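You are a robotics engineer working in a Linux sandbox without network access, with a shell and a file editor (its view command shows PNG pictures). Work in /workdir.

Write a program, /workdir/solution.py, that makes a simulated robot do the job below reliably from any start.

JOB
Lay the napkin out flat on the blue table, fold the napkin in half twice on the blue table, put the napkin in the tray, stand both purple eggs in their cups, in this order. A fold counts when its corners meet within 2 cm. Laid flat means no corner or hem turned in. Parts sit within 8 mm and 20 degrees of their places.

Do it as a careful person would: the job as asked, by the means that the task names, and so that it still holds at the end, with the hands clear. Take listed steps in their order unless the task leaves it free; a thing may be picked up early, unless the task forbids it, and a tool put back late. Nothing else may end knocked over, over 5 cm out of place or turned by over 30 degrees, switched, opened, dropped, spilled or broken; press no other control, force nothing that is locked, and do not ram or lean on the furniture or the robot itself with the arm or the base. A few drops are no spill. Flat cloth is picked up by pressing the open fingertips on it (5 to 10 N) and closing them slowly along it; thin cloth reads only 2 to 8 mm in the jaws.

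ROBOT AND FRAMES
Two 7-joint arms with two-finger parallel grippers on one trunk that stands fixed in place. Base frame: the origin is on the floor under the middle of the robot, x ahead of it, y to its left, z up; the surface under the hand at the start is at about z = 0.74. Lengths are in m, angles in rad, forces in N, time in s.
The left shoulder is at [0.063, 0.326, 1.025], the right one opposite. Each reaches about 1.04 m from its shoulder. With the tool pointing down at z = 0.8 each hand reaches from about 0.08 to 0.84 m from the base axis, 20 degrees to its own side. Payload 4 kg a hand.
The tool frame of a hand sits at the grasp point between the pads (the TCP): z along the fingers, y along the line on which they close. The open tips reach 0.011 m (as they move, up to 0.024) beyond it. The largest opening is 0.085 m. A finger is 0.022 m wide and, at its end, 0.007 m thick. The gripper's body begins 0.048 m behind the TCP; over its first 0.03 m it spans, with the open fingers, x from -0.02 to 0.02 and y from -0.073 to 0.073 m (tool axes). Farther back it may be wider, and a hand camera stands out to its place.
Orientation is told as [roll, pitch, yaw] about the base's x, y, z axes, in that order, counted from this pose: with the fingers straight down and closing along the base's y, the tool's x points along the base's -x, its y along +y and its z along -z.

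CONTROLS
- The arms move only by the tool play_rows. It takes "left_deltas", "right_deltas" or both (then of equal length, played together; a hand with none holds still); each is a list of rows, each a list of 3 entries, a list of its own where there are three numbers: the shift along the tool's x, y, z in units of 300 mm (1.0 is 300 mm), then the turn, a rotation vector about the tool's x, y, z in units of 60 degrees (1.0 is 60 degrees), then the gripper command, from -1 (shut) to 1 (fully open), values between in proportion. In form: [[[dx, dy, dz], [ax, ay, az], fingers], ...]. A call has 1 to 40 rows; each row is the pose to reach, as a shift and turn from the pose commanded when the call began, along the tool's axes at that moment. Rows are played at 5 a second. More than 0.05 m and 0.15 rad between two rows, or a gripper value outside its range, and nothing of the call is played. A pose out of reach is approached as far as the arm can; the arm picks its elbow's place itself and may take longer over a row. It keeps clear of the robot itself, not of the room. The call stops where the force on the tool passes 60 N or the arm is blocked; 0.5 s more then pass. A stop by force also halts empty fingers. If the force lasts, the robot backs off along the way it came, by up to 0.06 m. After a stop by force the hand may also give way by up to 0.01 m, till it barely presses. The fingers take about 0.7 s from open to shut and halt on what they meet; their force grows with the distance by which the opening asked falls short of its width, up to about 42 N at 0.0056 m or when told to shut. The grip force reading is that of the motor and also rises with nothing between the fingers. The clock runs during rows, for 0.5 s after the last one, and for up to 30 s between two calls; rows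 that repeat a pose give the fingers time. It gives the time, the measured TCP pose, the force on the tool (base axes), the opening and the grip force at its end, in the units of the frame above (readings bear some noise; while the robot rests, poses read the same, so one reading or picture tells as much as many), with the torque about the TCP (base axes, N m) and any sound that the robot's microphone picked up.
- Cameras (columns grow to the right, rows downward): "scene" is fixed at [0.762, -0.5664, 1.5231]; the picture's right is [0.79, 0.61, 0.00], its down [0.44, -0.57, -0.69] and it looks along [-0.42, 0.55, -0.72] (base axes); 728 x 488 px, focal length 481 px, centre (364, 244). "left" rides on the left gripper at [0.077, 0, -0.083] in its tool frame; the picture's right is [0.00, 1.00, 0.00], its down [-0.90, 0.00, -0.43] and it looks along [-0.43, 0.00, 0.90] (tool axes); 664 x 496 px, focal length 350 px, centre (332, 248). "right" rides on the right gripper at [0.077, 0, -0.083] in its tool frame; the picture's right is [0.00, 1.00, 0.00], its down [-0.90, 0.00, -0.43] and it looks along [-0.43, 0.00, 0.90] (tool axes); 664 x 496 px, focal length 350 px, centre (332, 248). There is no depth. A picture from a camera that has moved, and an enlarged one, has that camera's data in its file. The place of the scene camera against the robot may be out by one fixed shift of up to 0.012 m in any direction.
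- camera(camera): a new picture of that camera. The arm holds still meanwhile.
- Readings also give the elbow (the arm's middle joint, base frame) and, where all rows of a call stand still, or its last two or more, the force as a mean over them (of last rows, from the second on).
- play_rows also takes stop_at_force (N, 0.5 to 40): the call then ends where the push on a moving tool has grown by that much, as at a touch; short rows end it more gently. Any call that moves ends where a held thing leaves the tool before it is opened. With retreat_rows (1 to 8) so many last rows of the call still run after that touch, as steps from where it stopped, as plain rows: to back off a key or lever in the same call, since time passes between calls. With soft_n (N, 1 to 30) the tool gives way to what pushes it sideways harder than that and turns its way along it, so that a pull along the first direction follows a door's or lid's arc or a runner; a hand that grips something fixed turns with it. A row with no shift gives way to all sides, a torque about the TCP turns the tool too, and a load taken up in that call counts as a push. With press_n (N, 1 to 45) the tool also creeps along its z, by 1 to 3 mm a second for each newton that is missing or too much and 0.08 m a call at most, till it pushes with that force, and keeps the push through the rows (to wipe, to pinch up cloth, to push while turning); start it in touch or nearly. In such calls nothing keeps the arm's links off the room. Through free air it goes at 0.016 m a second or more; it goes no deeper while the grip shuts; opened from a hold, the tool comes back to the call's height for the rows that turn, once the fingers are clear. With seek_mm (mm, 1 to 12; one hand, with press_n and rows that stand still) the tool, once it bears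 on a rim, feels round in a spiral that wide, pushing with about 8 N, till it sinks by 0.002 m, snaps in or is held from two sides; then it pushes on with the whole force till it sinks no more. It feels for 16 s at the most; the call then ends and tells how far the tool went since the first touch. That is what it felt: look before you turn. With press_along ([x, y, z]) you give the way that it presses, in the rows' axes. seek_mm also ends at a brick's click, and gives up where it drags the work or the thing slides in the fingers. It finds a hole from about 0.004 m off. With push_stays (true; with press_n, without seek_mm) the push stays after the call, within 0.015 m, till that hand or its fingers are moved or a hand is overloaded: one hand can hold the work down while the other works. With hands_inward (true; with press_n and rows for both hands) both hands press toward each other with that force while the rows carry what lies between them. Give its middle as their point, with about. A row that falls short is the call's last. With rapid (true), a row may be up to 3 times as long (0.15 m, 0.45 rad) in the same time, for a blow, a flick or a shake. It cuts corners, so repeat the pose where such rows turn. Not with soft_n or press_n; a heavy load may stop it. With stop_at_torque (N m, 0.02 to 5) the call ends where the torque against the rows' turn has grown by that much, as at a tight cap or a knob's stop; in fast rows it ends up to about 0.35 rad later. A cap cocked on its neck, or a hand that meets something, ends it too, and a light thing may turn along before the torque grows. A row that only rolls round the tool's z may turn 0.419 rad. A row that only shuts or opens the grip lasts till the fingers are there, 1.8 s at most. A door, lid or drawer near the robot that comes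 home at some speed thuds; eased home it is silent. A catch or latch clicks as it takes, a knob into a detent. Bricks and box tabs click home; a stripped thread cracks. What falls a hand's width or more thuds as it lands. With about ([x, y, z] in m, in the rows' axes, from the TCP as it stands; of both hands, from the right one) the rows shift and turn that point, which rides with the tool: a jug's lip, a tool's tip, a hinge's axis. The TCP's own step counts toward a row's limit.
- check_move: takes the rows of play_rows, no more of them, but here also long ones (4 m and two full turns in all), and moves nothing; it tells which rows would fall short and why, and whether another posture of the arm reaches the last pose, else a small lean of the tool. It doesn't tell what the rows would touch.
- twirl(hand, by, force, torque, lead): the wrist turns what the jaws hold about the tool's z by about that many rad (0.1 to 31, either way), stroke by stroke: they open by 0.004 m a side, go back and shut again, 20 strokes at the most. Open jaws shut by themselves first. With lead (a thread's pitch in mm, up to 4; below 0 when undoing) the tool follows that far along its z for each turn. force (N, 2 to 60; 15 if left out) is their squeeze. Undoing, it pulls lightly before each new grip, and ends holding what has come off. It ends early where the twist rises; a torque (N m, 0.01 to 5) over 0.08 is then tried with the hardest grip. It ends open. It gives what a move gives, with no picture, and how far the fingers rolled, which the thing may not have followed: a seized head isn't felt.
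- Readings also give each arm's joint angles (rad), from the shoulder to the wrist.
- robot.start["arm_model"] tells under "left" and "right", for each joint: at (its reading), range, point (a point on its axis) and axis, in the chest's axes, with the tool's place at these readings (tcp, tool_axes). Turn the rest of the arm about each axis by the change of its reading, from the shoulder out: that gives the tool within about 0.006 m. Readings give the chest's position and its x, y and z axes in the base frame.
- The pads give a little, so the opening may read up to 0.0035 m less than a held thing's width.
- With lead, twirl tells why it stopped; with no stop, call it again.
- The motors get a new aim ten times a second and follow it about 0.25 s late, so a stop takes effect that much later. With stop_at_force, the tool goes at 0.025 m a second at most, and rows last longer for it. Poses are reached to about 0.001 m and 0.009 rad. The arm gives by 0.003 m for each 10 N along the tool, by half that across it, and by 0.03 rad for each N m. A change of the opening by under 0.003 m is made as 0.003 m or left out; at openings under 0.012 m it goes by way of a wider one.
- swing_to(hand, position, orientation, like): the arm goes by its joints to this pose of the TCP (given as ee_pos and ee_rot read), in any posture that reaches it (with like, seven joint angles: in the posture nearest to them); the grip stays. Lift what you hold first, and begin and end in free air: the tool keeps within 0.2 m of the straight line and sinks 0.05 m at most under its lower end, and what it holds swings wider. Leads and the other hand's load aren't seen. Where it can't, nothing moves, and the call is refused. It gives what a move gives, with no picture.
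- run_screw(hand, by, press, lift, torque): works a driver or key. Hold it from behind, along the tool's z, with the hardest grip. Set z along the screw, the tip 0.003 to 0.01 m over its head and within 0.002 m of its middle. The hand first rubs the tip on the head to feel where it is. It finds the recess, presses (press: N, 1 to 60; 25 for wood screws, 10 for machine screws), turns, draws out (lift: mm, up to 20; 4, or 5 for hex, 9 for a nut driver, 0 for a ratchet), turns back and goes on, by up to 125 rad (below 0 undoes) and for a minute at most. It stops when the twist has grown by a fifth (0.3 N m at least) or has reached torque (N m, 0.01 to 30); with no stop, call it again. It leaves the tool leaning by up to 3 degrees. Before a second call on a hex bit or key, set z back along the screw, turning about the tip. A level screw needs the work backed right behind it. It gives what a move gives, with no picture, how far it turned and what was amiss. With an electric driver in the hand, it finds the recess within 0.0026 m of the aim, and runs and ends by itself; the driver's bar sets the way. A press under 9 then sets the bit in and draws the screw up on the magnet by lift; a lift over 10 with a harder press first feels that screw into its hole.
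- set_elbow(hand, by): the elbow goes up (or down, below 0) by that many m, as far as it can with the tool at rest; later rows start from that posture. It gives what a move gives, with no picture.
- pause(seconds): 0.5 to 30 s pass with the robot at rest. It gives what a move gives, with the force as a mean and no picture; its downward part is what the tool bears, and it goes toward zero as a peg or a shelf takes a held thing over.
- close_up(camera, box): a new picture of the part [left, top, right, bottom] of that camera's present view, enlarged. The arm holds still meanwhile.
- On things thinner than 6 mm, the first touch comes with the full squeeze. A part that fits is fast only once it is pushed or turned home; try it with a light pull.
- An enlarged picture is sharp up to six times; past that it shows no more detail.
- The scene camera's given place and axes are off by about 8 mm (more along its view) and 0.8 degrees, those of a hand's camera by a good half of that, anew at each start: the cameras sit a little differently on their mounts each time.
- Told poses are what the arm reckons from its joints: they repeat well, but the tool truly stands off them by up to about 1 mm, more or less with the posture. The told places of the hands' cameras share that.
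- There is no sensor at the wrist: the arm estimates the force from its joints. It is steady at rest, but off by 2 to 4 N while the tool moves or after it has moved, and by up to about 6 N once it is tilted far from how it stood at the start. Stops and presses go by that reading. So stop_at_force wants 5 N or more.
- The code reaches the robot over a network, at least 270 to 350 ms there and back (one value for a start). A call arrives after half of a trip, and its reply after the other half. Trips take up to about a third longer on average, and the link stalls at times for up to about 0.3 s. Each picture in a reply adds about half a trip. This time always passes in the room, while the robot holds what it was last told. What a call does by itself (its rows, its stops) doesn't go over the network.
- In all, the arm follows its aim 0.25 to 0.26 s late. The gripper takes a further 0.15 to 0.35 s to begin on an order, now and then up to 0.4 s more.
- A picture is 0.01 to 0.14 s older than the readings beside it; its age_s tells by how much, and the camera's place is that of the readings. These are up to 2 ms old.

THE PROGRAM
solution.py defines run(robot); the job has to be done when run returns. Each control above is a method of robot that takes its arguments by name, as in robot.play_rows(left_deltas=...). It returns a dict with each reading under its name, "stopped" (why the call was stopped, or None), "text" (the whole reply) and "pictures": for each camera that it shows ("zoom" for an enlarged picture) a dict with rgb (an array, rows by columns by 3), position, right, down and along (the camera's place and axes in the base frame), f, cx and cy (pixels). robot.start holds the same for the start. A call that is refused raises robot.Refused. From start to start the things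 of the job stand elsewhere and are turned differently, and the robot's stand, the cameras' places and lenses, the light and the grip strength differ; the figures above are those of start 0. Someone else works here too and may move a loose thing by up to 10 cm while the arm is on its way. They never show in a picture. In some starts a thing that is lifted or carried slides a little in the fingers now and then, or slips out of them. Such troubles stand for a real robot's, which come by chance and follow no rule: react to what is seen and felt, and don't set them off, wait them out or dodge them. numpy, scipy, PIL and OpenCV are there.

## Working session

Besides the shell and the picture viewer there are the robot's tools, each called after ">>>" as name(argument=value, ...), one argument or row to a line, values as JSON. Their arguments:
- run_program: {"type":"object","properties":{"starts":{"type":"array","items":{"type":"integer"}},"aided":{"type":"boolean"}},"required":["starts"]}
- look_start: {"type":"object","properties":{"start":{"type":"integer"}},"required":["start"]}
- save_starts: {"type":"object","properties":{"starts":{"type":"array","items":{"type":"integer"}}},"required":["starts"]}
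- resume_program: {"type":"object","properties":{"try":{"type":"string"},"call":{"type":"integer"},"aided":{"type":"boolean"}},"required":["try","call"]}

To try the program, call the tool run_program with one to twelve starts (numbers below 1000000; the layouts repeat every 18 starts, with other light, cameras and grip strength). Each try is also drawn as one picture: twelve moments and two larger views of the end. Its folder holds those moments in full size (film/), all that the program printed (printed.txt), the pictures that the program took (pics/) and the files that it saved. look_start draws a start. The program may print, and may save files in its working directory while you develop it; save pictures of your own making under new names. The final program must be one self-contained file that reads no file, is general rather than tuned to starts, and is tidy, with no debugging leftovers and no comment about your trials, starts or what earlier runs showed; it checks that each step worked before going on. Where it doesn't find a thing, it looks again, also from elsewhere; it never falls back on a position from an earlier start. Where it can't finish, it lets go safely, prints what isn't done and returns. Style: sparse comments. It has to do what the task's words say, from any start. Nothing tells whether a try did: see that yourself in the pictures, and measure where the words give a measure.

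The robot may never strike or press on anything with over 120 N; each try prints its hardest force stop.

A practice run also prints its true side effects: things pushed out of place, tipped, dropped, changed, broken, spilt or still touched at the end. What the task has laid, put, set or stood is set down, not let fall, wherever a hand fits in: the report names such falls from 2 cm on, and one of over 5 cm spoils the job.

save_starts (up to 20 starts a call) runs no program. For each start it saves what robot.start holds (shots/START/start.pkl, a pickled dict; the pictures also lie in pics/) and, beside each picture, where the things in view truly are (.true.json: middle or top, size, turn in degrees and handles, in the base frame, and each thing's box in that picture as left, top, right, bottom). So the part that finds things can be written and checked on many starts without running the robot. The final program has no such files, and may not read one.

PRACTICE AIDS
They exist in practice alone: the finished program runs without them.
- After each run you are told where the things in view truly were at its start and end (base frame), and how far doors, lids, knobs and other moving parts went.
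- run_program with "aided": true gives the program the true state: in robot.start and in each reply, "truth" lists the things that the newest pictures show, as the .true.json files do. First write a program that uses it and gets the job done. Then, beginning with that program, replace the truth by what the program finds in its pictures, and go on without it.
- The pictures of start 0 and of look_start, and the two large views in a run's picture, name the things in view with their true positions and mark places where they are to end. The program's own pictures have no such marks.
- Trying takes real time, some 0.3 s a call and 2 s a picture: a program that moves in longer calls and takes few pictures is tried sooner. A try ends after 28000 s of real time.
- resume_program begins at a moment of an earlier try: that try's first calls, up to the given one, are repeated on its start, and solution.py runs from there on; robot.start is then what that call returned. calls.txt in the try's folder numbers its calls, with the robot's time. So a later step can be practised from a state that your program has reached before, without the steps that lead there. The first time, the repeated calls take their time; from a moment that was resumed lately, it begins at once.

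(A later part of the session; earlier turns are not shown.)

```bash
cd /workdir/dev; cat job.py
```

```text
class GiveUp(Exception):
    pass


Grip = namedtuple("Grip", "pose inward turn slide", defaults=(0, 0))
Hold = namedtuple("Hold", "p inward corner slant")
SIGN = {"left": 1, "right": -1}
OTHER = {"left": "right", "right": "left"}
CLOTH_Z = TABLE + 0.001
HELD = 0.0008
BITE = (-0.006, 0.037)
INSET = 0.03
# How far the top layer's checks seem to lie ahead of the napkin as a whole, once it is drawn into the tray.
LAG = np.array([0.005, -0.004])
PATIENCE = 1300


def on_table(hand, p):
    """The pose within reach, leaning if it can so that both fingertips stay level."""
    level = in_reach(hand, p, heading(p.yaw))
    return grounded(level if level and np.linalg.norm(level.lean) < 0.8 else reachable(hand, p))


def ahead(hand, p):
    """The pose within reach, leaning away from the robot where the hand comes close to it."""
    return reachable(hand, p.but(lean=p.lean + FAR * np.clip(3 * (0.33 - p.tip[0]), 0, 0.55)))


def awkward(p):
    """How ill the pose suits a pinch: by its lean, by uneven fingertips and by a low camera."""
    return (2 * max(np.linalg.norm(p.lean) - 0.3, 0) + 30 * max(abs(p.rot[2, 1]) - 0.07, 0)
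            + 200 * max(0.05 - (p.rot @ EYE)[2], 0))


def grip_at(hand, point, inward, bite=BITE, then=None, tilt=0.0):
    """A pinch with the fingers that far inward of the point, and room in the wrist to face another way then."""
    tip = v3(point + inward * np.mean(bite), CLOTH_Z)
    turn = 0 if then is None else np.clip(wrap(angle(then) - angle(inward)), -1.7, 1.7)
    p = on_table(hand, pose(tip, fit_yaw(hand, tip, angle(inward) - PI / 2, turn), bite[1] - bite[0]))
    return Grip(p.but(lean=p.lean - tilt * inward), inward, turn)


def room(poses):
    """The gap between the two hands, each taken as a few balls."""
    balls = [[(p.back(d).tip, r) for d, r in ((0.03, 0.035), (0.1, 0.055), (0.17, 0.05), (0.25, 0.06), (0.33, 0.07))]
             + [(p.tip + p.rot @ EYE, 0.04)] for p in poses.values()]
    return min(dist(p, q) - r - s for p, r in balls[0] for q, s in balls[1]) if len(balls) == 2 else 1


def outward(hand, hold, way):
    """Which way the held edge faces once the napkin is laid."""
    return heading(hold.slant) * (way, SIGN[hand])


def spread_grips(holds, way):
    return {h: grip_at(h, k.p, k.inward, BITE, -outward(h, k, way), 0.04) for h, k in holds.items()}


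def hem_stretches(cloth):
    """Stretches of the outline, anticlockwise, that may be one hem: worth, length, and the holds at either end."""
    line, n = cloth.line, len(cloth.line)
    hull = cv2.convexHull(line.astype(np.float32))
    dents = np.array([cv2.pointPolygonTest(hull, p, True) for p in line.tolist()])

    def smooth(i, run):
        return -40 * dents.take(i + np.arange(run), mode="wrap").max()

    def plain(i):
        return [Hold(*cloth.edge(line[i % n]), None, 0)]

    def by(k, lead, side):
        across = unit(lead + side)
        return [Hold(*cloth.edge(k.p + INSET * lead), k.p, 0), Hold(*cloth.edge(k.p + INSET * side), k.p, PI / 2),
                Hold(k.p + INSET * across, across, k.p, PI / 4)]

    corners = [k for k in cloth.points() if k.match > 0.6]
    for k in corners:
        i = cloth.index(k.p)
        yield 1.5 + smooth(i, 270), 0.23, by(k, k.a, k.b), plain(i + 270)
        yield 1.5 + smooth(i - 270, 270), 0.23, plain(i - 270), by(k, k.b, k.a)
        for m in corners:
            run = (cloth.index(m.p) - i) % n
            if abs(k.kind - m.kind) == 1 or 320 < run < 1100 * dist(k.p, m.p) < 400:
                yield 3 if 250 < run < 420 else 1.5, SIDE - 2 * INSET, by(k, k.a, k.b), by(m, m.b, m.a)
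    if cloth.area > 0.8 * SIDE ** 2:
        frame = cloth.frame()
        for p, q in zip(frame, np.roll(frame, -1, 0)):
            ends = [[Hold(*cloth.edge(r), None, 0)] for r in (p + INSET * unit(q - p), q - INSET * unit(q - p))]
            yield 2.9 - 20 * (cloth.gap(p) + cloth.gap(q)), min(dist(ends[0][0].p, ends[1][0].p), SIDE - 2 * INSET), *ends
    for i in range(0, n, 40):
        yield smooth(i, 240), 0.22, plain(i), plain(i + 240)


def best_holds(cloth, spent, clear):
    """Where the hands should take the napkin, how far apart to draw them, and whether to lay it along x or against it."""
    options = []
    for worth, span, firsts, seconds in hem_stretches(cloth):
        for first, second, way in itertools.product(firsts, seconds, (1, -1)):
            holds = dict(zip(HANDS, (second, first)[::way]))
            chord, (dx, dy) = dist(first.p, second.p), holds["left"].p - holds["right"].p
            if dy < (0.03 if dx < 0 else 0.1) or not all(cloth.true[cloth.index(k.p)] and clear(k.p) for k in holds.values()):
                continue
            poses = {h: g.pose for h, g in spread_grips(holds, way).items()}
            score = worth + 4 * chord - abs(dx) - 0.5 * (bool(first.slant) + bool(second.slant)) - sum(map(awkward, poses.values()))
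            score -= 0.8 * sum(dist(holds["left"].p, p) + dist(holds["right"].p, q) < 0.1 for p, q in spent)
            if room(poses) > 0.01:
                options.append((score, holds, max(span - 0.005, min(chord, 0.26)) - 0.018 * (bool(first.slant) + bool(second.slant)), way))
    return max(options, key=lambda option: option[0])[1:] if options else None


class Job:
    def __init__(self, robot):
        self.arms = Arms(robot)

    # Looking

    def survey(self):
        """Finds the tray and the cups, and from the cups how the hand cameras really sit."""
        A = self.arms
        first = A.robot.start["pictures"]["right"]
        A.swing("right", pose([0.45, -0.28, 1.02], PI, OPEN))
        A.swing("left", pose([0.45, 0.26, 1.02], PI, OPEN))
        for aim in ((0.48, -0.18), (0.58, -0.18), (0.38, -0.18), (0.48, -0.35), (0.48, 0.0)):
            A.travel({"right": aimed("right", v3(aim, RIM), 0.68, lean=(-0.3, 0))})
            wide = A.shot("right")
            tray = find_tray(wide)
            cups = tray and find_cups(wide, tray[0], 0.15)
            if cups is not None:
                break
        else:
            raise GiveUp("the tray with the cups was not found")
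        for _ in range(3):
            views = []
            for hand in ("right", "left"):
                if hand == "left":
                    A.travel({"right": pose([0.4, cups[0, 1] - 0.4, 1.0], PI - 0.5, OPEN)})
                straight = angle(cups[0] - SHOULDER[hand][:2]) + PI
                for far, turn, aside in ((0.45, 0, 0.13), (0.45, 0, -0.13), (0.4, 1.2, 0), (0.2, 1.2, 0), (0.2, -1.2, 0), (0.4, -1.2, 0)):
                    yaw = straight + turn
                    A.travel({hand: aimed(hand, v3(cups.mean(0) + aside * perp(heading(yaw)), CUP_TOP), far, yaw)})
                    pic = A.shot(hand)
                    seen = find_cups(pic, cups.mean(0), 0.04)
                    log("cups", hand, far, seen)  #D
                    if seen is not None:
                        views.append((hand, pic, seen))
            A.travel({"left": pose([0.45, cups[0, 1] + 0.4, 1.05], PI, OPEN)})
            if all(sum(v[0] == h for v in views) >= 4 for h in HANDS):
                mount, cups, misfit = calibrate(views)
                log("calib", A.reply["time"], mount["left"], mount["right"], cups, float(misfit))  #D
                if misfit < 5:
                    break
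        else:
            raise GiveUp("the hand cameras could not be checked on the cups")
        A.mount, self.cups = mount, cups
        self.tray, self.tray_way = find_tray(corrected(wide, mount["right"])) or tray
        for aside in ((-0.05, 0.3), (-0.12, 0.2), (0.05, 0.2)):
            A.travel({"left": aimed("left", v3(self.tray + aside, TABLE), 0.58)})
            self.edge = find_edge(A.shot("left"), self.tray)
            if self.edge:
                break
        else:
            raise GiveUp("the table's near edge was not found")
        log("tray", self.tray, self.tray_way, "edge", self.tray[0] - self.edge)  #D
        self.site = np.array([max(self.edge + 0.05, 0.31) + SIDE / 2, self.tray[1] + 0.38])

    def over_tray(self, xy, margin):
        off = xy - self.tray
        return (abs(off @ self.tray_way) < TRAY[0] / 2 + margin) & (abs(off @ perp(self.tray_way)) < TRAY[1] / 2 + margin)

    def cloth_in(self, pic, lo, hi, near=None):
        plan = Plan(pic, lo, hi, CLOTH_Z)
        x, y = plan.grid.transpose(2, 0, 1)
        return find_cloth(plan, ~self.over_tray(plan.grid, 0.016) & (x > self.edge + 0.008) & (y < self.tray[1] + 0.735), near)

    def rest(self, hand):
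        y = self.site[1] + (0.35 if hand == "left" else -0.42)
        return pose([0.42, y, 1.0], fit_yaw(hand, [0.42, y], PI, 0, 2 * PI), OPEN)

    def overview(self, aim=None, hand="left", busy=False):
        """The whole napkin from above; with busy, the other hand stays where it is."""
        A = self.arms
        aim, cloth = self.site if aim is None else aim, None
        for elsewhere in ((0.15, 0), (0, 0.2), (0, -0.2), (-0.1, 0)):
            goals = {hand: aimed(hand, v3(aim, TABLE), 0.66, lean=(-0.3, 0))}
            A.travel(goals if busy else {**goals, OTHER[hand]: self.rest(OTHER[hand])})
            cloth = self.cloth_in(A.shot(hand), aim - 0.35, aim + 0.35)
            report("overview", A, cloth)  #D
            if cloth and (cloth.whole or busy or dist(cloth.middle, aim) < 0.03):
                break
            aim = cloth.middle if cloth else self.site + elsewhere
        if not cloth:
            raise GiveUp("the napkin was not found")
        return cloth

    def close_looks(self, grips, points):
        """The napkin round each point, seen from just over the grip there."""
        A = self.arms
        views = {h: aimed(h, v3(p, TABLE), 0.21, grips[h].pose.yaw, grips[h].pose.lean) for h, p in points.items()}
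        if room(views) < 0.01:
            views = {h: g.pose.back(0.12).but(width=OPEN) for h, g in grips.items()}
        A.travel(views)
        return {h: self.cloth_in(A.shot(h), p - 0.09, p + 0.09, p) for h, p in points.items()}

    def confirmed(self, holds, grips):
        """The holds as they look from close by, or None if the napkin is no longer there."""
        fresh = {}
        for h, cloth in self.close_looks(grips, {h: k.p + 0.01 * k.inward for h, k in holds.items()}).items():
            k = holds[h]
            if not cloth or cloth.gap(k.p if k.corner is None else k.corner) > 0.025:
                return None
            same = [c.p - k.corner for c in cloth.points() if k.corner is not None and dist(c.p, k.corner) < 0.02 and c.match > 0.6]
            p = k.p + sum(same[:1])
            fresh[h] = k._replace(p=p if k.slant else cloth.edge(p)[0])
        return fresh

    # Handling cloth

    def pinch(self, grips, tries, most=0.02, step=0.006, press=7, eased=False):
        """Presses the open fingertips down and shuts them, if eased the last bit just off the table; tells whether all hold cloth.

        Each try says how much wider the outer and the inner finger start, and whether the outer one does the closing alone."""
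        A = self.arms
        todo = grips
        for k, (outer, inner, sweep) in enumerate(tries):
            poses = {h: g.pose.moved(v3(g.inward) * (inner - outer) / 2).but(width=g.pose.width + outer + inner) for h, g in todo.items()}
            if k:
                self.stroke({h: -tries[k - 1][2] * g.inward for h, g in todo.items()}, max(p.width for p in poses.values()))
            if not A.travel({h: p.back(0.04) for h, p in poses.items()}, ({h: p.back(0.005) for h, p in poses.items()}, 0.03), height=0.78):
                return False
            now = {h: A.at[h].moved(v3(g.inward) * g.slide) for h, g in todo.items()}
            wide = max(p.width for p in poses.values())
            parts = list(np.linspace(1, 0.015 / wide, round(wide / step) - 1)) + [0] * 3 * (not eased)
            A.play([{h: A.at[h] for h in todo}] * 3 + between(A.at, now, 0.003)
                   + [{h: now[h].but(width=now[h].width * f).moved(v3(g.inward) * sweep * now[h].width / 2 * (1 - f)) for h, g in todo.items()}
                      for f in parts], press_n=press)
            if eased:
                A.play([{h: A.at[h].moved(0.0015 * UP).but(width=0) for h in todo}] * 4)
            log("  pinch", A.reply["time"], [(h, np.round(A.at[h].lean, 2).tolist(), round(A.at[h].yaw, 2), A.width(h)) for h in todo], [round(A.force(h)[2]) for h in todo])  #D
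            todo = {h: g for h, g in grips.items() if not HELD < A.width(h) < most}
            if not todo:
                return True
        return False

    def holding(self, hands=HANDS):
        return all(HELD < self.arms.width(h) < 0.02 for h in hands)

    def carry(self, *legs, **kw):
        """Goes through the legs, also after one hand has lost the cloth; tells whether all hands still hold it."""
        A = self.arms
        hands = list(legs[0][0])
        rows = A.route(*legs)
        for _ in range(4):
            if A.play(rows, **kw) or "left the tool" not in (A.reply["stopped"] or ""):
                break
            log("  lost", [A.width(h) for h in hands])  #D
            if all(A.width(h) < HELD for h in hands):
                break
            i = min(range(len(rows)), key=lambda i: dist(rows[i][hands[0]].tip, A.at[hands[0]].tip))
            rows = between(A.at, rows[i]) + rows[i + 1:]
        return not A.reply["stopped"] and self.holding(hands)

    def let_go(self, hands=HANDS, width=0.05):
        A = self.arms
        height = max(A.at[h].tip[2] * self.holding([h]) for h in hands)
        if height > 0.78:
            ahead = max(self.edge + 0.2 - min(A.at[h].tip[0] for h in hands), 0) if height > 0.95 else 0
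            over = {h: A.at[h].moved((ahead, 0, 0)) for h in hands}
            A.go({h: reachable(h, p) for h, p in over.items()}, ({h: reachable(h, p.but(tip=v3(p.tip, 0.765))) for h, p in over.items()}, 0.025))
        now = {h: A.at[h].but(width=max(width, A.at[h].width)) for h in hands}
        A.play([now] * 3 + between(now, {h: reachable(h, p.back(0.06)) for h, p in now.items()}, 0.025))

    def stroke(self, ways, width=OPEN, rows=9):
        """Presses the shut fingers down and opens them: one stays, the other strokes the cloth the given way."""
        now = dict(self.arms.at)
        self.arms.play([{h: now[h].but(width=width * f).moved(v3(way) * width / 2 * f) for h, way in ways.items()}
                        for f in [0] * 4 + list(np.linspace(0.15, 1, rows)) + [1]], press_n=6)

    def sweep(self, starts, way, raised=0.03):
        """Sets the fingers down shut at the starts and sweeps from there, with the moving finger a little raised."""
        A = self.arms
        starts = {h: p.but(lean=p.lean - raised * way) for h, p in starts.items()}
        A.go(({h: A.at[h].but(tip=v3(A.at[h].tip, TABLE + 0.045)) for h in starts}, 0.02),
             ({h: p.moved(0.04 * UP) for h, p in starts.items()}, 0.02, 5), (starts, 0.015))
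        self.stroke({h: way for h in starts}, rows=13)
        self.let_go(starts)

    def set_down(self, hand, p):
< truncated lines 290-323 >
...      return dist(A.at["left"].tip, A.at["right"].tip) - 0.015
        return span

    def spread(self, holds, grips, span, way, turn_over, flap=0.0):
        """Hangs the napkin from both hands and lays it down, trailing, along x or against it."""
        A = self.arms
        forward = -way if turn_over else way
        end = self.site[0] + forward * (SIDE / 2 - BITE[1] - flap)

        def at(back, z):
            back, z = (back - flap, z - flap) if z > 0.8 else (back, z)
            row = {h: pose([end - forward * back, self.site[1] + SIGN[h] * span / 2, z], g.pose.yaw + g.turn, 0) for h, g in grips.items()}
            return {h: on_table(h, p) if z < 0.8 else ahead(h, p) for h, p in row.items()}

        while room(at(0.25, 1.13)) < 0.01:
            span += 0.01
        span = self.draw_apart(span)
        if room(at(0.25, 1.13)) < 0.01 or not any(self.holding([h]) for h in HANDS):
            return
        top = at(0.39, 1.085)
        lift = [(at(0.25, 1.13), 0.04), (top, 0.02), (top, 1, 5)]
        lay = [(at(0.37, 1.07), 0.025), (at(0.27, 1.035), 0.025), (at(0.025, 0.765), 0.025), (at(0, TABLE + 0.004), 0.012)]
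        if forward > 0 and self.edge > 0.21:
            rim = end - self.edge - 0.01 + flap
            lift = [(at(0.25, 1.13), 0.04), (at(rim + 0.035, 1.13), 0.025), (at(rim + 0.035, 1.085), 1, 4)]
            lay = [(at(rim + 0.035, 1.01), 0.025), (at(rim - 0.06, 1.0), 0.025), (at(rim - 0.2, 0.93), 0.025), *lay[2:]]
        held = self.carry(*lift, *lay)
        if held and turn_over:
            A.play([{h: A.at[h].but(width=OPEN) for h in HANDS}] * 3)
            self.sweep(at(0.03 + flap, TABLE + 0.004), np.array([forward, 0]))
        elif held:
            self.stroke({h: outward(h, k, way) for h, k in holds.items()}, 0.06)
        log("  laid", A.reply["time"], way, span, held, turn_over)  #D

    def at_corners(self, cloth):
        """For the near and for the far pair of corners, the ways inward and a function for poses on them."""
        frame = cloth.frame()
        first = min(range(4), key=lambda i: frame[i] @ (1, -1))
        for pair in ((first, first + 1), (first - 1, first - 2)):
            corners = {h: frame[i % 4] for h, i in zip(HANDS, pair)}
            inward = {h: unit(cloth.middle - p) for h, p in corners.items()}
            yield inward, lambda within, z: {h: on_table(h, pose(v3(p + inward[h] * within, TABLE + z), fit_yaw(h, p, angle(inward[h]) + PI / 2), 0))
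                                             for h, p in corners.items()}

    def stroke_corners(self, cloth):
        for inward, at in self.at_corners(cloth):
            self.arms.travel(at(0.092, 0.04), (at(0.092, 0.004), 0.015), height=0.79)
            self.stroke({h: -way for h, way in inward.items()})
            self.arms.go({h: self.arms.at[h].back(0.045) for h in HANDS})

    def press_corners(self, cloth):
        A = self.arms
        for _, at in self.at_corners(cloth):
            A.travel(at(0.065, 0.03), (at(0.045, 0.007), 0.012), (at(0.014, 0.004), 0.008), height=0.79)
            A.play([dict(A.at)] * 5, press_n=6)
            A.go({h: A.at[h].back(0.05) for h in HANDS})

    def flatten(self):
        """Gives the napkin once it lies flat, or None if it will not."""
        A = self.arms
        aim, spent, turn_over, stuck = self.site + (0.06, 0), [], False, 0
        for _ in range(10):
            cloth = self.overview(aim)
            stuck = stuck + 1 if cloth.area < 0.55 * SIDE ** 2 else 0
            aim, stroked = None, cloth.flat(0.88, 0.3, 0.042, 0.045) and not cloth.flat(0.965, 0.338, 0.008, 0.008)
            if stroked:
                self.stroke_corners(cloth)
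                TAG[0] = "stroked"  #D
                cloth = self.overview()
            if cloth.flat(0.93, 0.325, 0.016, 0.018):
                self.press_corners(cloth)
                TAG[0] = "pressed"  #D
                cloth = self.overview()
                if cloth.flat(0.965, 0.338, 0.0105, 0.012):
                    self.kind = cloth.kind()
                    return cloth
            if A.reply["time"] > VAR.get("limit", 1e9):  #D
                raise GiveUp("time")  #D
            choice = best_holds(cloth, spent, lambda p: not self.over_tray(p, 0.03))
            if not choice or stuck > 3 or A.reply["time"] > PATIENCE:
                break
            holds, span, way = choice
            # What the strokes have not opened is tucked under.
            turn_over = stroked and not turn_over and not any(k.slant for k in holds.values()) and max(map(cloth.gap, cloth.frame())) > 0.0105
            TAG[0] = f"w{way}" + "T" * int(turn_over)  #D
            log("CYCLE", TAG[0], span, *[x for k in holds.values() for x in (k.p, "-CDS"[(k.corner is not None) + round(k.slant / (PI / 4))])])  #D
            spent.append([k.p for k in holds.values()])
            holds = self.confirmed(holds, spread_grips(holds, way))
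            if holds:
                grips = spread_grips(holds, way)
                if self.pinch(grips, [(0, 0, 1), (0, 0.02, 0), (0, 0.035, 0)]):
                    self.spread(holds, grips, span, way, turn_over)
                    spent = [[A.at[h].tip[:2] for h in HANDS]]
                self.let_go()
        return None

    # Folding

    def fold_once(self, cloth):
        """Lifts the napkin by its middle line, so that it hangs doubled, and draws it back on over the table's edge, hems trailing."""
        A = self.arms
        f, grips, half = cloth.facing(FAR), {}, 1.35 * CHECK
        mark(self.arms, f[3], unit(f[3] - f[0]), [(f[0], f[3]), (f[1], f[2])])  #D
        for h, p, q in (("left", f[1], f[2]), ("right", f[3], f[0])):
            along, inward = unit(q - p), perp(unit(q - p))
            middle = cloth.weave((p + q) / 2 + CHECK * (inward - along) + square_of(6, along, inward), along, inward, 2)[1] + CHECK * (along - inward)
            log("  middle", np.rint(1000 * (middle - (p + q) / 2)))  #D
            grips[h] = grip_at(h, middle + 0.018 * inward, along, (-half, half))
        if not self.pinch(grips, [(w, w, 0) for w in (0, 0, CHECK)], most=0.007, step=0.004, press=8, eased=True):
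            return self.let_go()
        held = dict(A.at)
        start, turn = np.mean([p.tip[:2] for p in held.values()], 0), PI / 2 - angle(held["left"].tip - held["right"].tip)

        def at(x, z, part=1.0):
            middle, spin = start + part * ((x, self.site[1] - 0.035) - start), Rot.from_rotvec(UP * turn * part)
            return {h: reachable(h, pose(spin.apply(p.tip - v3(start, TABLE)) * (0.993, 0.993, 1) + v3(middle, TABLE + z), p.yaw + turn * part, 0, part * np.clip(2.5 * (0.45 - x), 0.25, 0.52) * FAR))
                    for h, p in held.items()}

        beyond, goal = self.edge - 0.025, max(self.edge + 0.05, 0.295) + SIDE / 2 - CHECK
        if self.carry((at(0, 0.03, 0), 0.01)) and self.carry((at(0, 0.2, 0), 0.025), (at(beyond, 0.2, 0.5), 0.025), (at(beyond, 0.2), 0.02), (at(beyond, 0.19), 1, 4)):
            pair("hung", A, True)  #D
            path = [(beyond, 0.15), (beyond + 0.012, 0.12), (self.edge + 0.05, 0.11), (self.edge + 0.12, 0.08), (goal - 0.025, 0.03), (goal, 0.01)]
            if self.carry(*[(at(x, z), 0.015) for x, z in path]):
                pair("landed", A, True)  #D
                now = {h: A.at[h].but(width=0.03) for h in HANDS}
                A.play([now] * 2)
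                A.go(*[({h: reachable(h, p.moved((x, 0, z))) for h, p in now.items()}, 0.015, 3) for x, z in ((0.012, 0.008), (0.045, 0.015))])
        self.let_go()

    def folded(self):
        TAG[0] = "folded"  #D
        cloth = self.overview()
        pair("look", self.arms)  #D
        gaps("FOLD", self.arms)  #D
        return cloth

    def shortfall(self, corner, along, across):
        """How much farther the held end has to go, by how long the part beneath it is, from the left far corner to the new crease."""
        TAG[0] = "mid"  #D
        plan = Plan(self.arms.shot("left", WHOLE), corner - 0.3, corner + 0.08, TABLE + 0.003)
        lines = corner - np.multiply.outer((0.07, 0.085, 0.1), across)[:, None] - np.multiply.outer(np.arange(-0.04, 0.24, 0.001), along)
        on = plan.at(plan.seen & (plan.warm > np.percentile(plan.warm[plan.seen], 10) + 0.17), lines) > 0.5
        length = np.median([np.ptp(np.flatnonzero(line)) / 1000 if line.any() else 0 for line in on])
        log("  crease", round(1000 * length, 1))  #D
        return 2 * (length - 0.182) if length > 0.14 else 0

    def fold_twice(self, cloth, within):
        """Turns the right end of the doubled napkin over onto its left end; the left hand holds it that far from the crease."""
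        A = self.arms
        f = cloth.facing(FAR)
        along, across = unit(f[1] - f[0]), unit(f[0] + f[1] - f[2] - f[3])
        mark(self.arms, f[2], along, None)  #D
        way = dist(f[0], f[1]) - 0.078
        # The hands stand one behind the other, so they lean apart.
        back = np.clip(3 * (dist(f[0] + 0.1 * across, SHOULDER["right"][:2]) - 0.675), 0, 0.25)

        def at(h, t, z, width=0.0, more=0.0):
            start = f[0] - across * (within if h == "left" else 0.016)
            tip = v3(start + along * (0.038 - width / 2 + more) + (way * along - 0.004 * across) * t, TABLE + z)
            p = grounded(pose(tip, fit_yaw(h, start, angle(-across), 0, 2 * PI), width, (0.38 * (h == "right") - back) * across))
            p = reachable(h, p.but(lean=p.lean - along * (0.03 if width else 0.35 * t * (h == "right"))))
            return p.moved(0.02 * t * abs(p.rot[2, 1]) * UP)

        def over(t, z):
            return {h: at(h, t, z) for h in HANDS}

        # The left hand first slides the top layer back a little, so that its outer finger meets the bottom layer first.
        grips = {"left": Grip(at("left", 0, 0.001, 0.047, -0.002), along, 0, 0.006), "right": Grip(at("right", 0, 0.001, 0.043), along)}
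        A.travel({"right": grips["right"].pose.back(0.04)})
        held = self.pinch(grips, [(0, 0, 1)], press=13)
        if A.width("left") < 0.0027:
            self.stroke({"left": -along}, 0.05)
            held = self.pinch({"left": Grip(at("left", 0, 0.001, 0.047, 0.004), along)}, [(0, 0, 1)], press=13)
        if not (held and self.carry((over(0.03, 0.025), 0.008), (over(0.03, 0.025), 1, 2))):
            log("  missed", A.width("left"), A.width("right"))  #D
            A.go((over(0, 0.004), 0.015))
            self.stroke({h: -along for h in HANDS}, 0.06)
            return self.let_go()
        self.carry(*[(over(t, z), 0.025) for t, z in ((0.08, 0.04), (0.2, 0.08), (0.3, 0.092), (0.47, 0.097), (0.64, 0.075), (0.74, 0.045))])
        # The crease rolls on as the hands pull but never back, so they creep up on their goal.
        t, short = 0.74, self.shortfall(f[1], along, across)
        while short > 0.007 and t < 0.93:
            t = min(t + min(0.8 * short, 0.035) / way, 0.95)
            self.carry((over(t, 0.045), 0.012), (over(t, 0.045), 1, 1))
            short = self.shortfall(f[1], along, across)
        pair("mid", A)  #D
        t = min(t + ((0.032 if t > 0.74 else 0.012) + np.clip(short, -0.03, 0.007)) / way, 1.015)
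        log("  t", round(t, 2))  #D
        self.carry((over(t - 0.05, 0.014), 0.015), (over(t, 0.011), 0.008))
        pair("carried", A, bool(VAR.get("shots")))  #D
        A.play([{"left": A.at["left"].but(width=OPEN), "right": A.at["right"].but(width=0.035)}] * 3)
        A.go(({h: reachable(h, p.moved(0.05 * UP)) for h, p in A.at.items()}, 0.025))
        A.go({h: A.at[h].moved(v3(along) * (0.02 if h == "left" else -0.13)).but(width=0) for h in HANDS})
        pair("opened", A, bool(VAR.get("shots")))  #D
        for near in (0.024, 0.1, 0.157):
            self.iron(f[1] - near * across, along, np.clip(0.078 + (1 - t) * way, 0.078, 0.094))

    def open_up(self, cloth):
        """Hangs a napkin that is folded once from its top layer, and lays it down on its other face; tells whether it got hold."""
        frame = cloth.facing(FAR)
        along = unit(frame[3] - frame[2])
        inward, holds, grips = perp(along), {}, {}
        for h, corner in zip(HANDS, frame[2:]):
            point = corner + SIGN[h] * INSET * along
            places = point + np.mgrid[22:37, -22:-7].reshape(2, -1).T @ np.array([inward, along]) / 1000
            depth = (cloth.weave(places, inward, along, 2)[1] - point) @ inward
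            holds[h] = Hold(point, inward, None, 0)
            grips[h] = grip_at(h, point, inward, (depth - 0.001, depth + 2 * CHECK + 0.001), -outward(h, holds[h], -1))
        held = self.pinch(grips, [(0, 0, 0), (0.001, 0.001, 0), (0.001 - CHECK, 0.001 + CHECK, 0)], most=0.0028, step=0.004)
        if held:
            self.spread(holds, grips, SIDE - 2 * INSET - 0.005, -1, True, 0.021)
        self.let_go()
        return held

    def shake_out(self, cloth):
        """Hangs the napkin from the top layer near its open corner, and lays it down trailing."""
        A = self.arms
        corner = cloth.line[np.argmax(cloth.line @ heading(2.36))]
        inward = unit(cloth.middle - corner)
        grip = grip_at("left", corner + 0.048 * inward if cloth.true[cloth.index(corner)] else cloth.middle, inward, (-0.017, 0.017))
        grip = grip._replace(pose=grip.pose.moved((TRAY_FLOOR - TABLE) * UP))

        def at(t, z):
            return {"left": reachable("left", pose(v3(self.site + t * heading(0.85), z), grip.pose.yaw, 0))}

        A.travel({"right": self.rest("right")})
        if self.pinch({"left": grip}, [(w, w, 0) for w in (0, 0.005, 0.013)]):
            up = [({"left": reachable("left", A.at["left"].moved(z * UP))}, step) for z, step in ((0.06, 0.02), (0.44, 0.04))]
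            self.carry(*up, (at(-0.2, 1.2), 0.03), (at(-0.2, 1.2), 1, 4), (at(-0.1, 1.12), 0.03), (at(0.17, 0.78), 0.03), (at(0.2, 0.75), 0.015))
        self.let_go(["left"])

    def fold_napkin(self):
        """Gives the napkin once it lies folded twice; begins anew where a fold does not come out right."""
        while self.arms.reply["time"] < PATIENCE:
            square = self.flatten()
            log("VARIANT", VAR)  #D
            if square is not None:
                self.fold_once(square)
            cloth = self.folded()
            for within in (0.149, 0.135, 0.149):
                if square is not None and cloth.halved(self.kind):
                    self.fold_twice(cloth, within)
                    cloth = self.folded()
            if VAR.pop("redo", 0):  #D
                log("NEAT2", cloth.quartered(self.kind))  #D
                square = None  #D
            if square is not None and cloth.quartered(self.kind):
                return cloth
            log("REDO", self.arms.reply["time"])  #D
            VAR.get("hook", int)()  #D
            if cloth.area < 0.6 * SIDE ** 2 and not (cloth.folds(FAR) == 1 and self.open_up(cloth)):
                self.shake_out(cloth)
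        raise GiveUp("the napkin would not fold with its corners meeting")
```

```bash
cd /workdir/dev; cat job2.py fin.py
```

```text
    # The tray

    def look_at_tray(self):
        """The napkin as it shows in the tray, if it does; finds the tray anew."""
        A = self.arms
        TAG[0] = "tray"  #D
        for aside in ((0, 0), (0.1, 0), (0, 0.1), (0, -0.1)):
            A.travel({"right": aimed("right", v3(self.tray + aside, RIM), 0.62, lean=(-0.25, 0)), "left": self.rest("left")})
            pic = A.shot("right")
            tray = find_tray(pic)
            if tray:
                self.tray, self.tray_way = tray
                cloth = find_cloth_in_tray(pic, *tray)
                placed(A, cloth, self.tray)  #D
                return cloth
        raise GiveUp("the tray was not found")

    def astray(self, cloth, near):
        """The step and the turn that set the napkin, its middle about there, square on the tray's middle; None if it does not show."""
        seen = cloth.middle_by(self.landmark, near + LAG, self.tray_way)
        return seen and (self.tray - seen[0] + LAG, -seen[1])

    def steer(self, pull, lead):
        """Moves the held tip until the napkin's middle, about that far behind it, lies on the tray's."""
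        A = self.arms
        A.travel({"left": aimed("left", v3(self.tray, RIM), 0.55, lean=(-0.15, 0.45))}, height=1.0)
        aside = 0
        for _ in range(4):
            TAG[0] = "steer"  #D
            pic, now = A.shot("left"), A.at["right"]
            cloth = find_cloth_in_tray(pic, self.tray, self.tray_way, now.tip[:2])
            seen = cloth and self.astray(cloth, now.tip[:2] + lead * unit(cloth.middle - now.tip[:2]))
            if not seen:
                break
            off = seen[0]
            held_off(A, off)  #D
            if not 0.002 < np.linalg.norm(off) < 0.04:
                break
            # The napkin swings as it follows, so its middle makes only a part of a sideways step.
            step = np.clip(aside + 2 * off @ perp(pull), -0.022, 0.022) - aside
            aside += step
            if not A.go(({"right": now.moved(v3(off @ pull * pull + step * perp(pull))).but(yaw=now.yaw + step / 0.16)}, 0.006, 3)):
                break

    def nudge(self, step, turn):
        """Slides and turns the napkin in the tray, under the open fingertips."""
        A = self.arms
        p = reachable("right", pose(v3(self.tray - step, TRAY_FLOOR + 0.005), fit_yaw("right", self.tray, PI), 0.06))
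        A.travel({"right": p.back(0.04)}, ({"right": p}, 0.02))
        now = A.at["right"]
        A.play([{"right": now.moved(v3(step) * t).but(yaw=now.yaw + turn * t)} for t in (0, 0, 0, 0, 0.2, 0.4, 0.6, 0.8, 1, 1, 1)], press_n=5)
        A.go(({"right": A.at["right"].back(0.06)}, 0.025))

    def draw_in(self, cloth):
        """Pinches the napkin's folded tip and draws it over the rim, toward the tray's far right corner."""
        A = self.arms
        f = cloth.facing(FAR)
        inward, pull = unit(f[2] - f[0]), unit(self.tray_way - perp(self.tray_way))
        point = f[0] + 0.012 * inward
        grips = [grip_at("right", point, heading(angle(inward) + skew), (-0.026, 0.026), heading(angle(-pull) + skew)) for skew in PI / 2 - np.arange(5) * 0.18]
        grip = min(grips, key=lambda g: max(awkward(g.pose) + 100 * abs(g.pose.rot[2, 1]), 0.4))
        lead = dist(grip.pose.tip[:2], f.mean(0))
        end = (lead - 0.011) * heading(-PI / 4 - 0.08)

        def at(xy, z, turn):
            place = self.tray + xy[0] * self.tray_way + xy[1] * perp(self.tray_way)
            return {"right": reachable("right", pose(v3(place, z), grip.pose.yaw + grip.turn + turn, 0))}

        if self.pinch({"right": grip}, [(0, 0, 0), (0.007, 0.007, 0)], press=4):
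            if self.carry(({"right": A.at["right"].moved(0.02 * UP)}, 0.012), (at((-0.03, 0.2), 0.765, -0.8), 0.012, 6),
                          (at((-0.04, 0.16), 0.79, -0.8), 0.015), (at((-0.045, 0.05), 0.79, -0.8), 0.015), (at((-0.04, -0.028), 0.775, -0.4), 0.015),
                          (at(end + (-0.028, 0.008), 0.76, 0.1), 0.015), (at(end, 0.751, 0), 0.01)):
                self.steer(pull, lead)
        self.let_go(["right"], 0.04)

    def settled(self):
        """The napkin if it shows in the tray, and whether it lies well there, after a nudge or two if need be."""
        for nudges in (2, 1, 0):
            cloth = self.look_at_tray()
            seen = cloth and self.astray(cloth, cloth.middle)
            if not seen or not 0.19 < cloth.area / SIDE ** 2 < 0.33:
                return cloth, False
            step, turn = seen
            held_off(self.arms, step)  #D
            if VAR.pop("nudge", 0):  #D
                self.nudge(step, np.clip(turn, -0.15, 0.15))  #D
                continue  #D
            share = max(np.linalg.norm(step) / 0.008, abs(turn) / 0.35)
            if share < 0.8 or not nudges:
                return cloth, share < 1.1
            self.nudge(step, np.clip(turn, -0.15, 0.15))

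    def into_tray(self, cloth):
        """Brings the folded napkin into the tray; folds it anew if it comes undone on the way."""
        for _ in range(4):
            self.landmark = cloth.landmark()
            self.look_at_tray()
            self.draw_in(cloth)
            inside, well = self.settled()
            if well:
                return
            if VAR.get("accept") and inside:  #D
                return log("REJECT")  #D
            cloth = inside or self.folded()
            if inside or not cloth.quartered(self.kind):
                if self.arms.reply["time"] > PATIENCE:
                    break
                self.shake_out(cloth)
                cloth = self.fold_napkin()
        raise GiveUp("the napkin would not go neatly into the tray")

    # Eggs

    def egg_scene(self):
        """Rough places of both eggs, and points on the stand and on the tray's rim."""
        A = self.arms
        A.straighten("right")
        eggs = []
        for aside in ((0.08, -0.13), (0.2, -0.13), (-0.05, -0.13), (0.08, 0.2)):
            aim = self.tray + aside
            A.travel({"right": aimed("right", v3(aim, TABLE), 0.68, lean=(-0.3, 0)), "left": self.rest("left")}, height=0.88)
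            pic = A.shot("right")
            if aside == (0.08, -0.13):
                self.tray, self.tray_way = find_tray(pic) or (self.tray, self.tray_way)
                plan = Plan(pic, aim - 0.35, aim + 0.35, TABLE + 0.008, 0.003)
            eggs += [p for p, _ in find_eggs(pic) if all(dist(p, q) > 0.03 for q in eggs)]
            if len(eggs) >= 2:
                break
        r, g, b = plan.rgb.transpose(2, 0, 1)
        stand = plan.opened(g > 1.35 * np.maximum(r, b), 0.012)
        rim = self.over_tray(plan.grid, 0.002) & ~self.over_tray(plan.grid, -0.008)
        return eggs, [np.insert(plan.grid[stand], 2, TABLE + 0.015, 1), np.insert(plan.grid[rim], 2, RIM, 1)]

    def egg_view(self, near):
        pic = self.arms.shot("right")
        return [(pic["position"], outline) for p, outline in find_eggs(pic, near[2]) if dist(p, near) < 0.025][:1]

    def egg_views(self, near):
        """The egg's outlines from two sides and from above."""
        across = perp(unit((near - SHOULDER["right"])[:2]))
        views = []
        for lean in (0.5, -0.5, 0):
            self.arms.travel({"right": aimed("right", near, 0.26, lean=lean * across - (0.1, 0))}, height=0.86)
            views += self.egg_view(near)
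        return views

    def look_at_cups(self):
        A = self.arms
        for far, within in ((0.3, 0.04), (0.55, 0.15), (0.3, 0.04)):
            near = self.cups.mean(0)
            A.travel({"right": aimed("right", v3(near, CUP_TOP), far, lean=(-0.18, 0))}, height=0.88)
            pic = A.shot("right")
            eggs = [next((cup for cup in self.cups if dist(cup, p[:2]) < 0.009), p) for p, _ in find_eggs(pic)]
            cups = find_cups(pic, near, within, eggs)
            log("cups", cups)  #D
            if cups is not None:
                self.cups = cups
                if dist(cups.mean(0), near) < 0.02 and within < 0.1:
                    return
        raise GiveUp("the cups were not found")

    def move_egg(self, egg, views, cup, tops, others):
        """Takes the egg to the cup in the best way that the arm can do; tells whether there was one."""
        A = self.arms
        rims = [np.insert(c + 0.0235 * WAYS, 2, CUP_TOP, 1) for c in self.cups]
        domes = [np.insert(p[:2] + r * WAYS, 2, SEAT + z, 1) for p in others for r, z in ((0.021, 0.008), (0.016, 0.02), (0.011, 0.026), (0.005, 0.028))]
        relief = Relief(np.vstack(tops + rims + domes))
        options = [(worth - sum(dist(grip.wrist, p.wrist) < 0.02 and abs(grip.yaw - p.yaw) < 0.3 for p in self.tried) - 2 * (z > 0.85), grip, end, z)
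                   for worth, grip, end in ways_to_cup(egg, cup, relief) for z in (0.804, 0.855)]
        options.sort(key=lambda option: -option[0])
        for worth, grip, end, z in options[:40] + options[40::25]:
            across = [{"right": p.but(tip=v3(p.tip, z), width=EGG_SHUT)} for p in (grip, end)]
            path = [row["right"] for row in between(*across, 0.015)]
            if (all(ease(p, relief) > 0 for p in [grip.back(0.04), grip.back(0.08), *path, end.back(0.04), end.back(0.08)])
                    and (z > 0.85 or all(dist(p.tip[:2], q[:2]) > 0.052 for p in path for q in others))):
                approach = A.way_to({"right": grip.back(0.08)}, 0.88)
                log("  try", round(worth, 2), grip.tip, grip.yaw, grip.lean, end.tip, end.yaw, end.lean, z)  #D
                if A.can(*approach, {"right": grip}, *across, {"right": end}):
                    break
        else:
            return False
        self.tried.append(grip)
        A.go(*approach)
        last = self.egg_view(egg.middle)
        seen = last and fit_egg(views + last, egg.middle)
        if not seen or dist(seen.middle, egg.middle) > 0.003 or seen.axis @ egg.axis < 0.95:
            return True
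        if A.go(({"right": grip}, 0.02), stop_at_force=12):
            A.play([{"right": grip.but(width=w)} for w in (0.052, 0.045, EGG_SHUT, EGG_SHUT)])
            log("  grip", A.reply["time"], A.width("right"), A.reply["right_grasp_force"], A.reply["right_joint angles"])  #D
            if A.width("right") > EGG_SHUT + 0.002 and A.go((across[0], 0.012), (across[1], 0.02), (across[1], 1, 2)):
                A.go(({"right": end}, 0.01), stop_at_force=12)
                log("  set", A.reply["time"], A.width("right"), A.force("right"), A.reply["right_joint angles"])  #D
            elif A.width("right") > EGG_SHUT + 0.002:
                A.go((across[0], 0.02), ({"right": grip.but(width=EGG_SHUT)}, 0.012))
            A.play([{"right": A.at["right"].but(width=w)} for w in [0.046] * 8 + [0.052] * 4 + [EGG_OPEN] * 3])
        A.go(({"right": A.at["right"].back(0.08)}, 0.02))
        return True

    def stand_eggs(self):
        self.tried = []
        for _ in range(12):
            places, tops = self.egg_scene()
            self.look_at_cups()
            cup_of = [next((k for k in (0, 1) if dist(p[:2], self.cups[k]) < 0.02), None) for p in places]
            log("EGGS", self.arms.reply["time"], np.array(places), cup_of, egg_truth(self.arms))  #D
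            standing = 0
            for i in sorted(range(len(places)), key=lambda i: (cup_of[i] is None, dist(places[i][:2], self.tray))):
                views = self.egg_views(places[i])
                egg = fit_egg(views, places[i])
                if egg and cup_of[i] is not None and egg.axis[2] > 0.975 and egg.middle[2] < SEAT + 0.004:
                    standing += 1
                elif egg:
                    cup = self.cups[cup_of[i] if cup_of[i] is not None else int(0 in cup_of)]
                    if self.move_egg(egg, views, cup, tops, [p for p in places if p is not places[i]]):
                        break
            if standing == 2:
                return
        raise GiveUp("the eggs would not both stand in their cups")

    def withdraw(self):
        """Sets down and lets go of whatever the hands hold, and takes them clear."""
        A = self.arms
        busy = [h for h in HANDS if self.holding([h]) or A.at[h].tip[2] < 0.8]
        if busy:
            self.let_go(busy)
        A.travel({h: reachable(h, p.but(tip=v3(p.tip, max(p.tip[2], 0.98)))) for h, p in A.at.items()})


def run(robot):
    job = Job(robot)
    todo = ["lay the napkin flat and fold it twice", "put the napkin in the tray", "stand both eggs in their cups"]
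    try:
        job.survey()
        cloth = job.fold_napkin()
        del todo[0]
        job.into_tray(cloth)
        del todo[0]
        job.stand_eggs()
        del todo[0]
    except (GiveUp, robot.Refused) as trouble:
        print("Stopped:", trouble)
    finally:
        print("Not done: " + "; ".join(todo) if todo else "Done.")
        job.withdraw()
```

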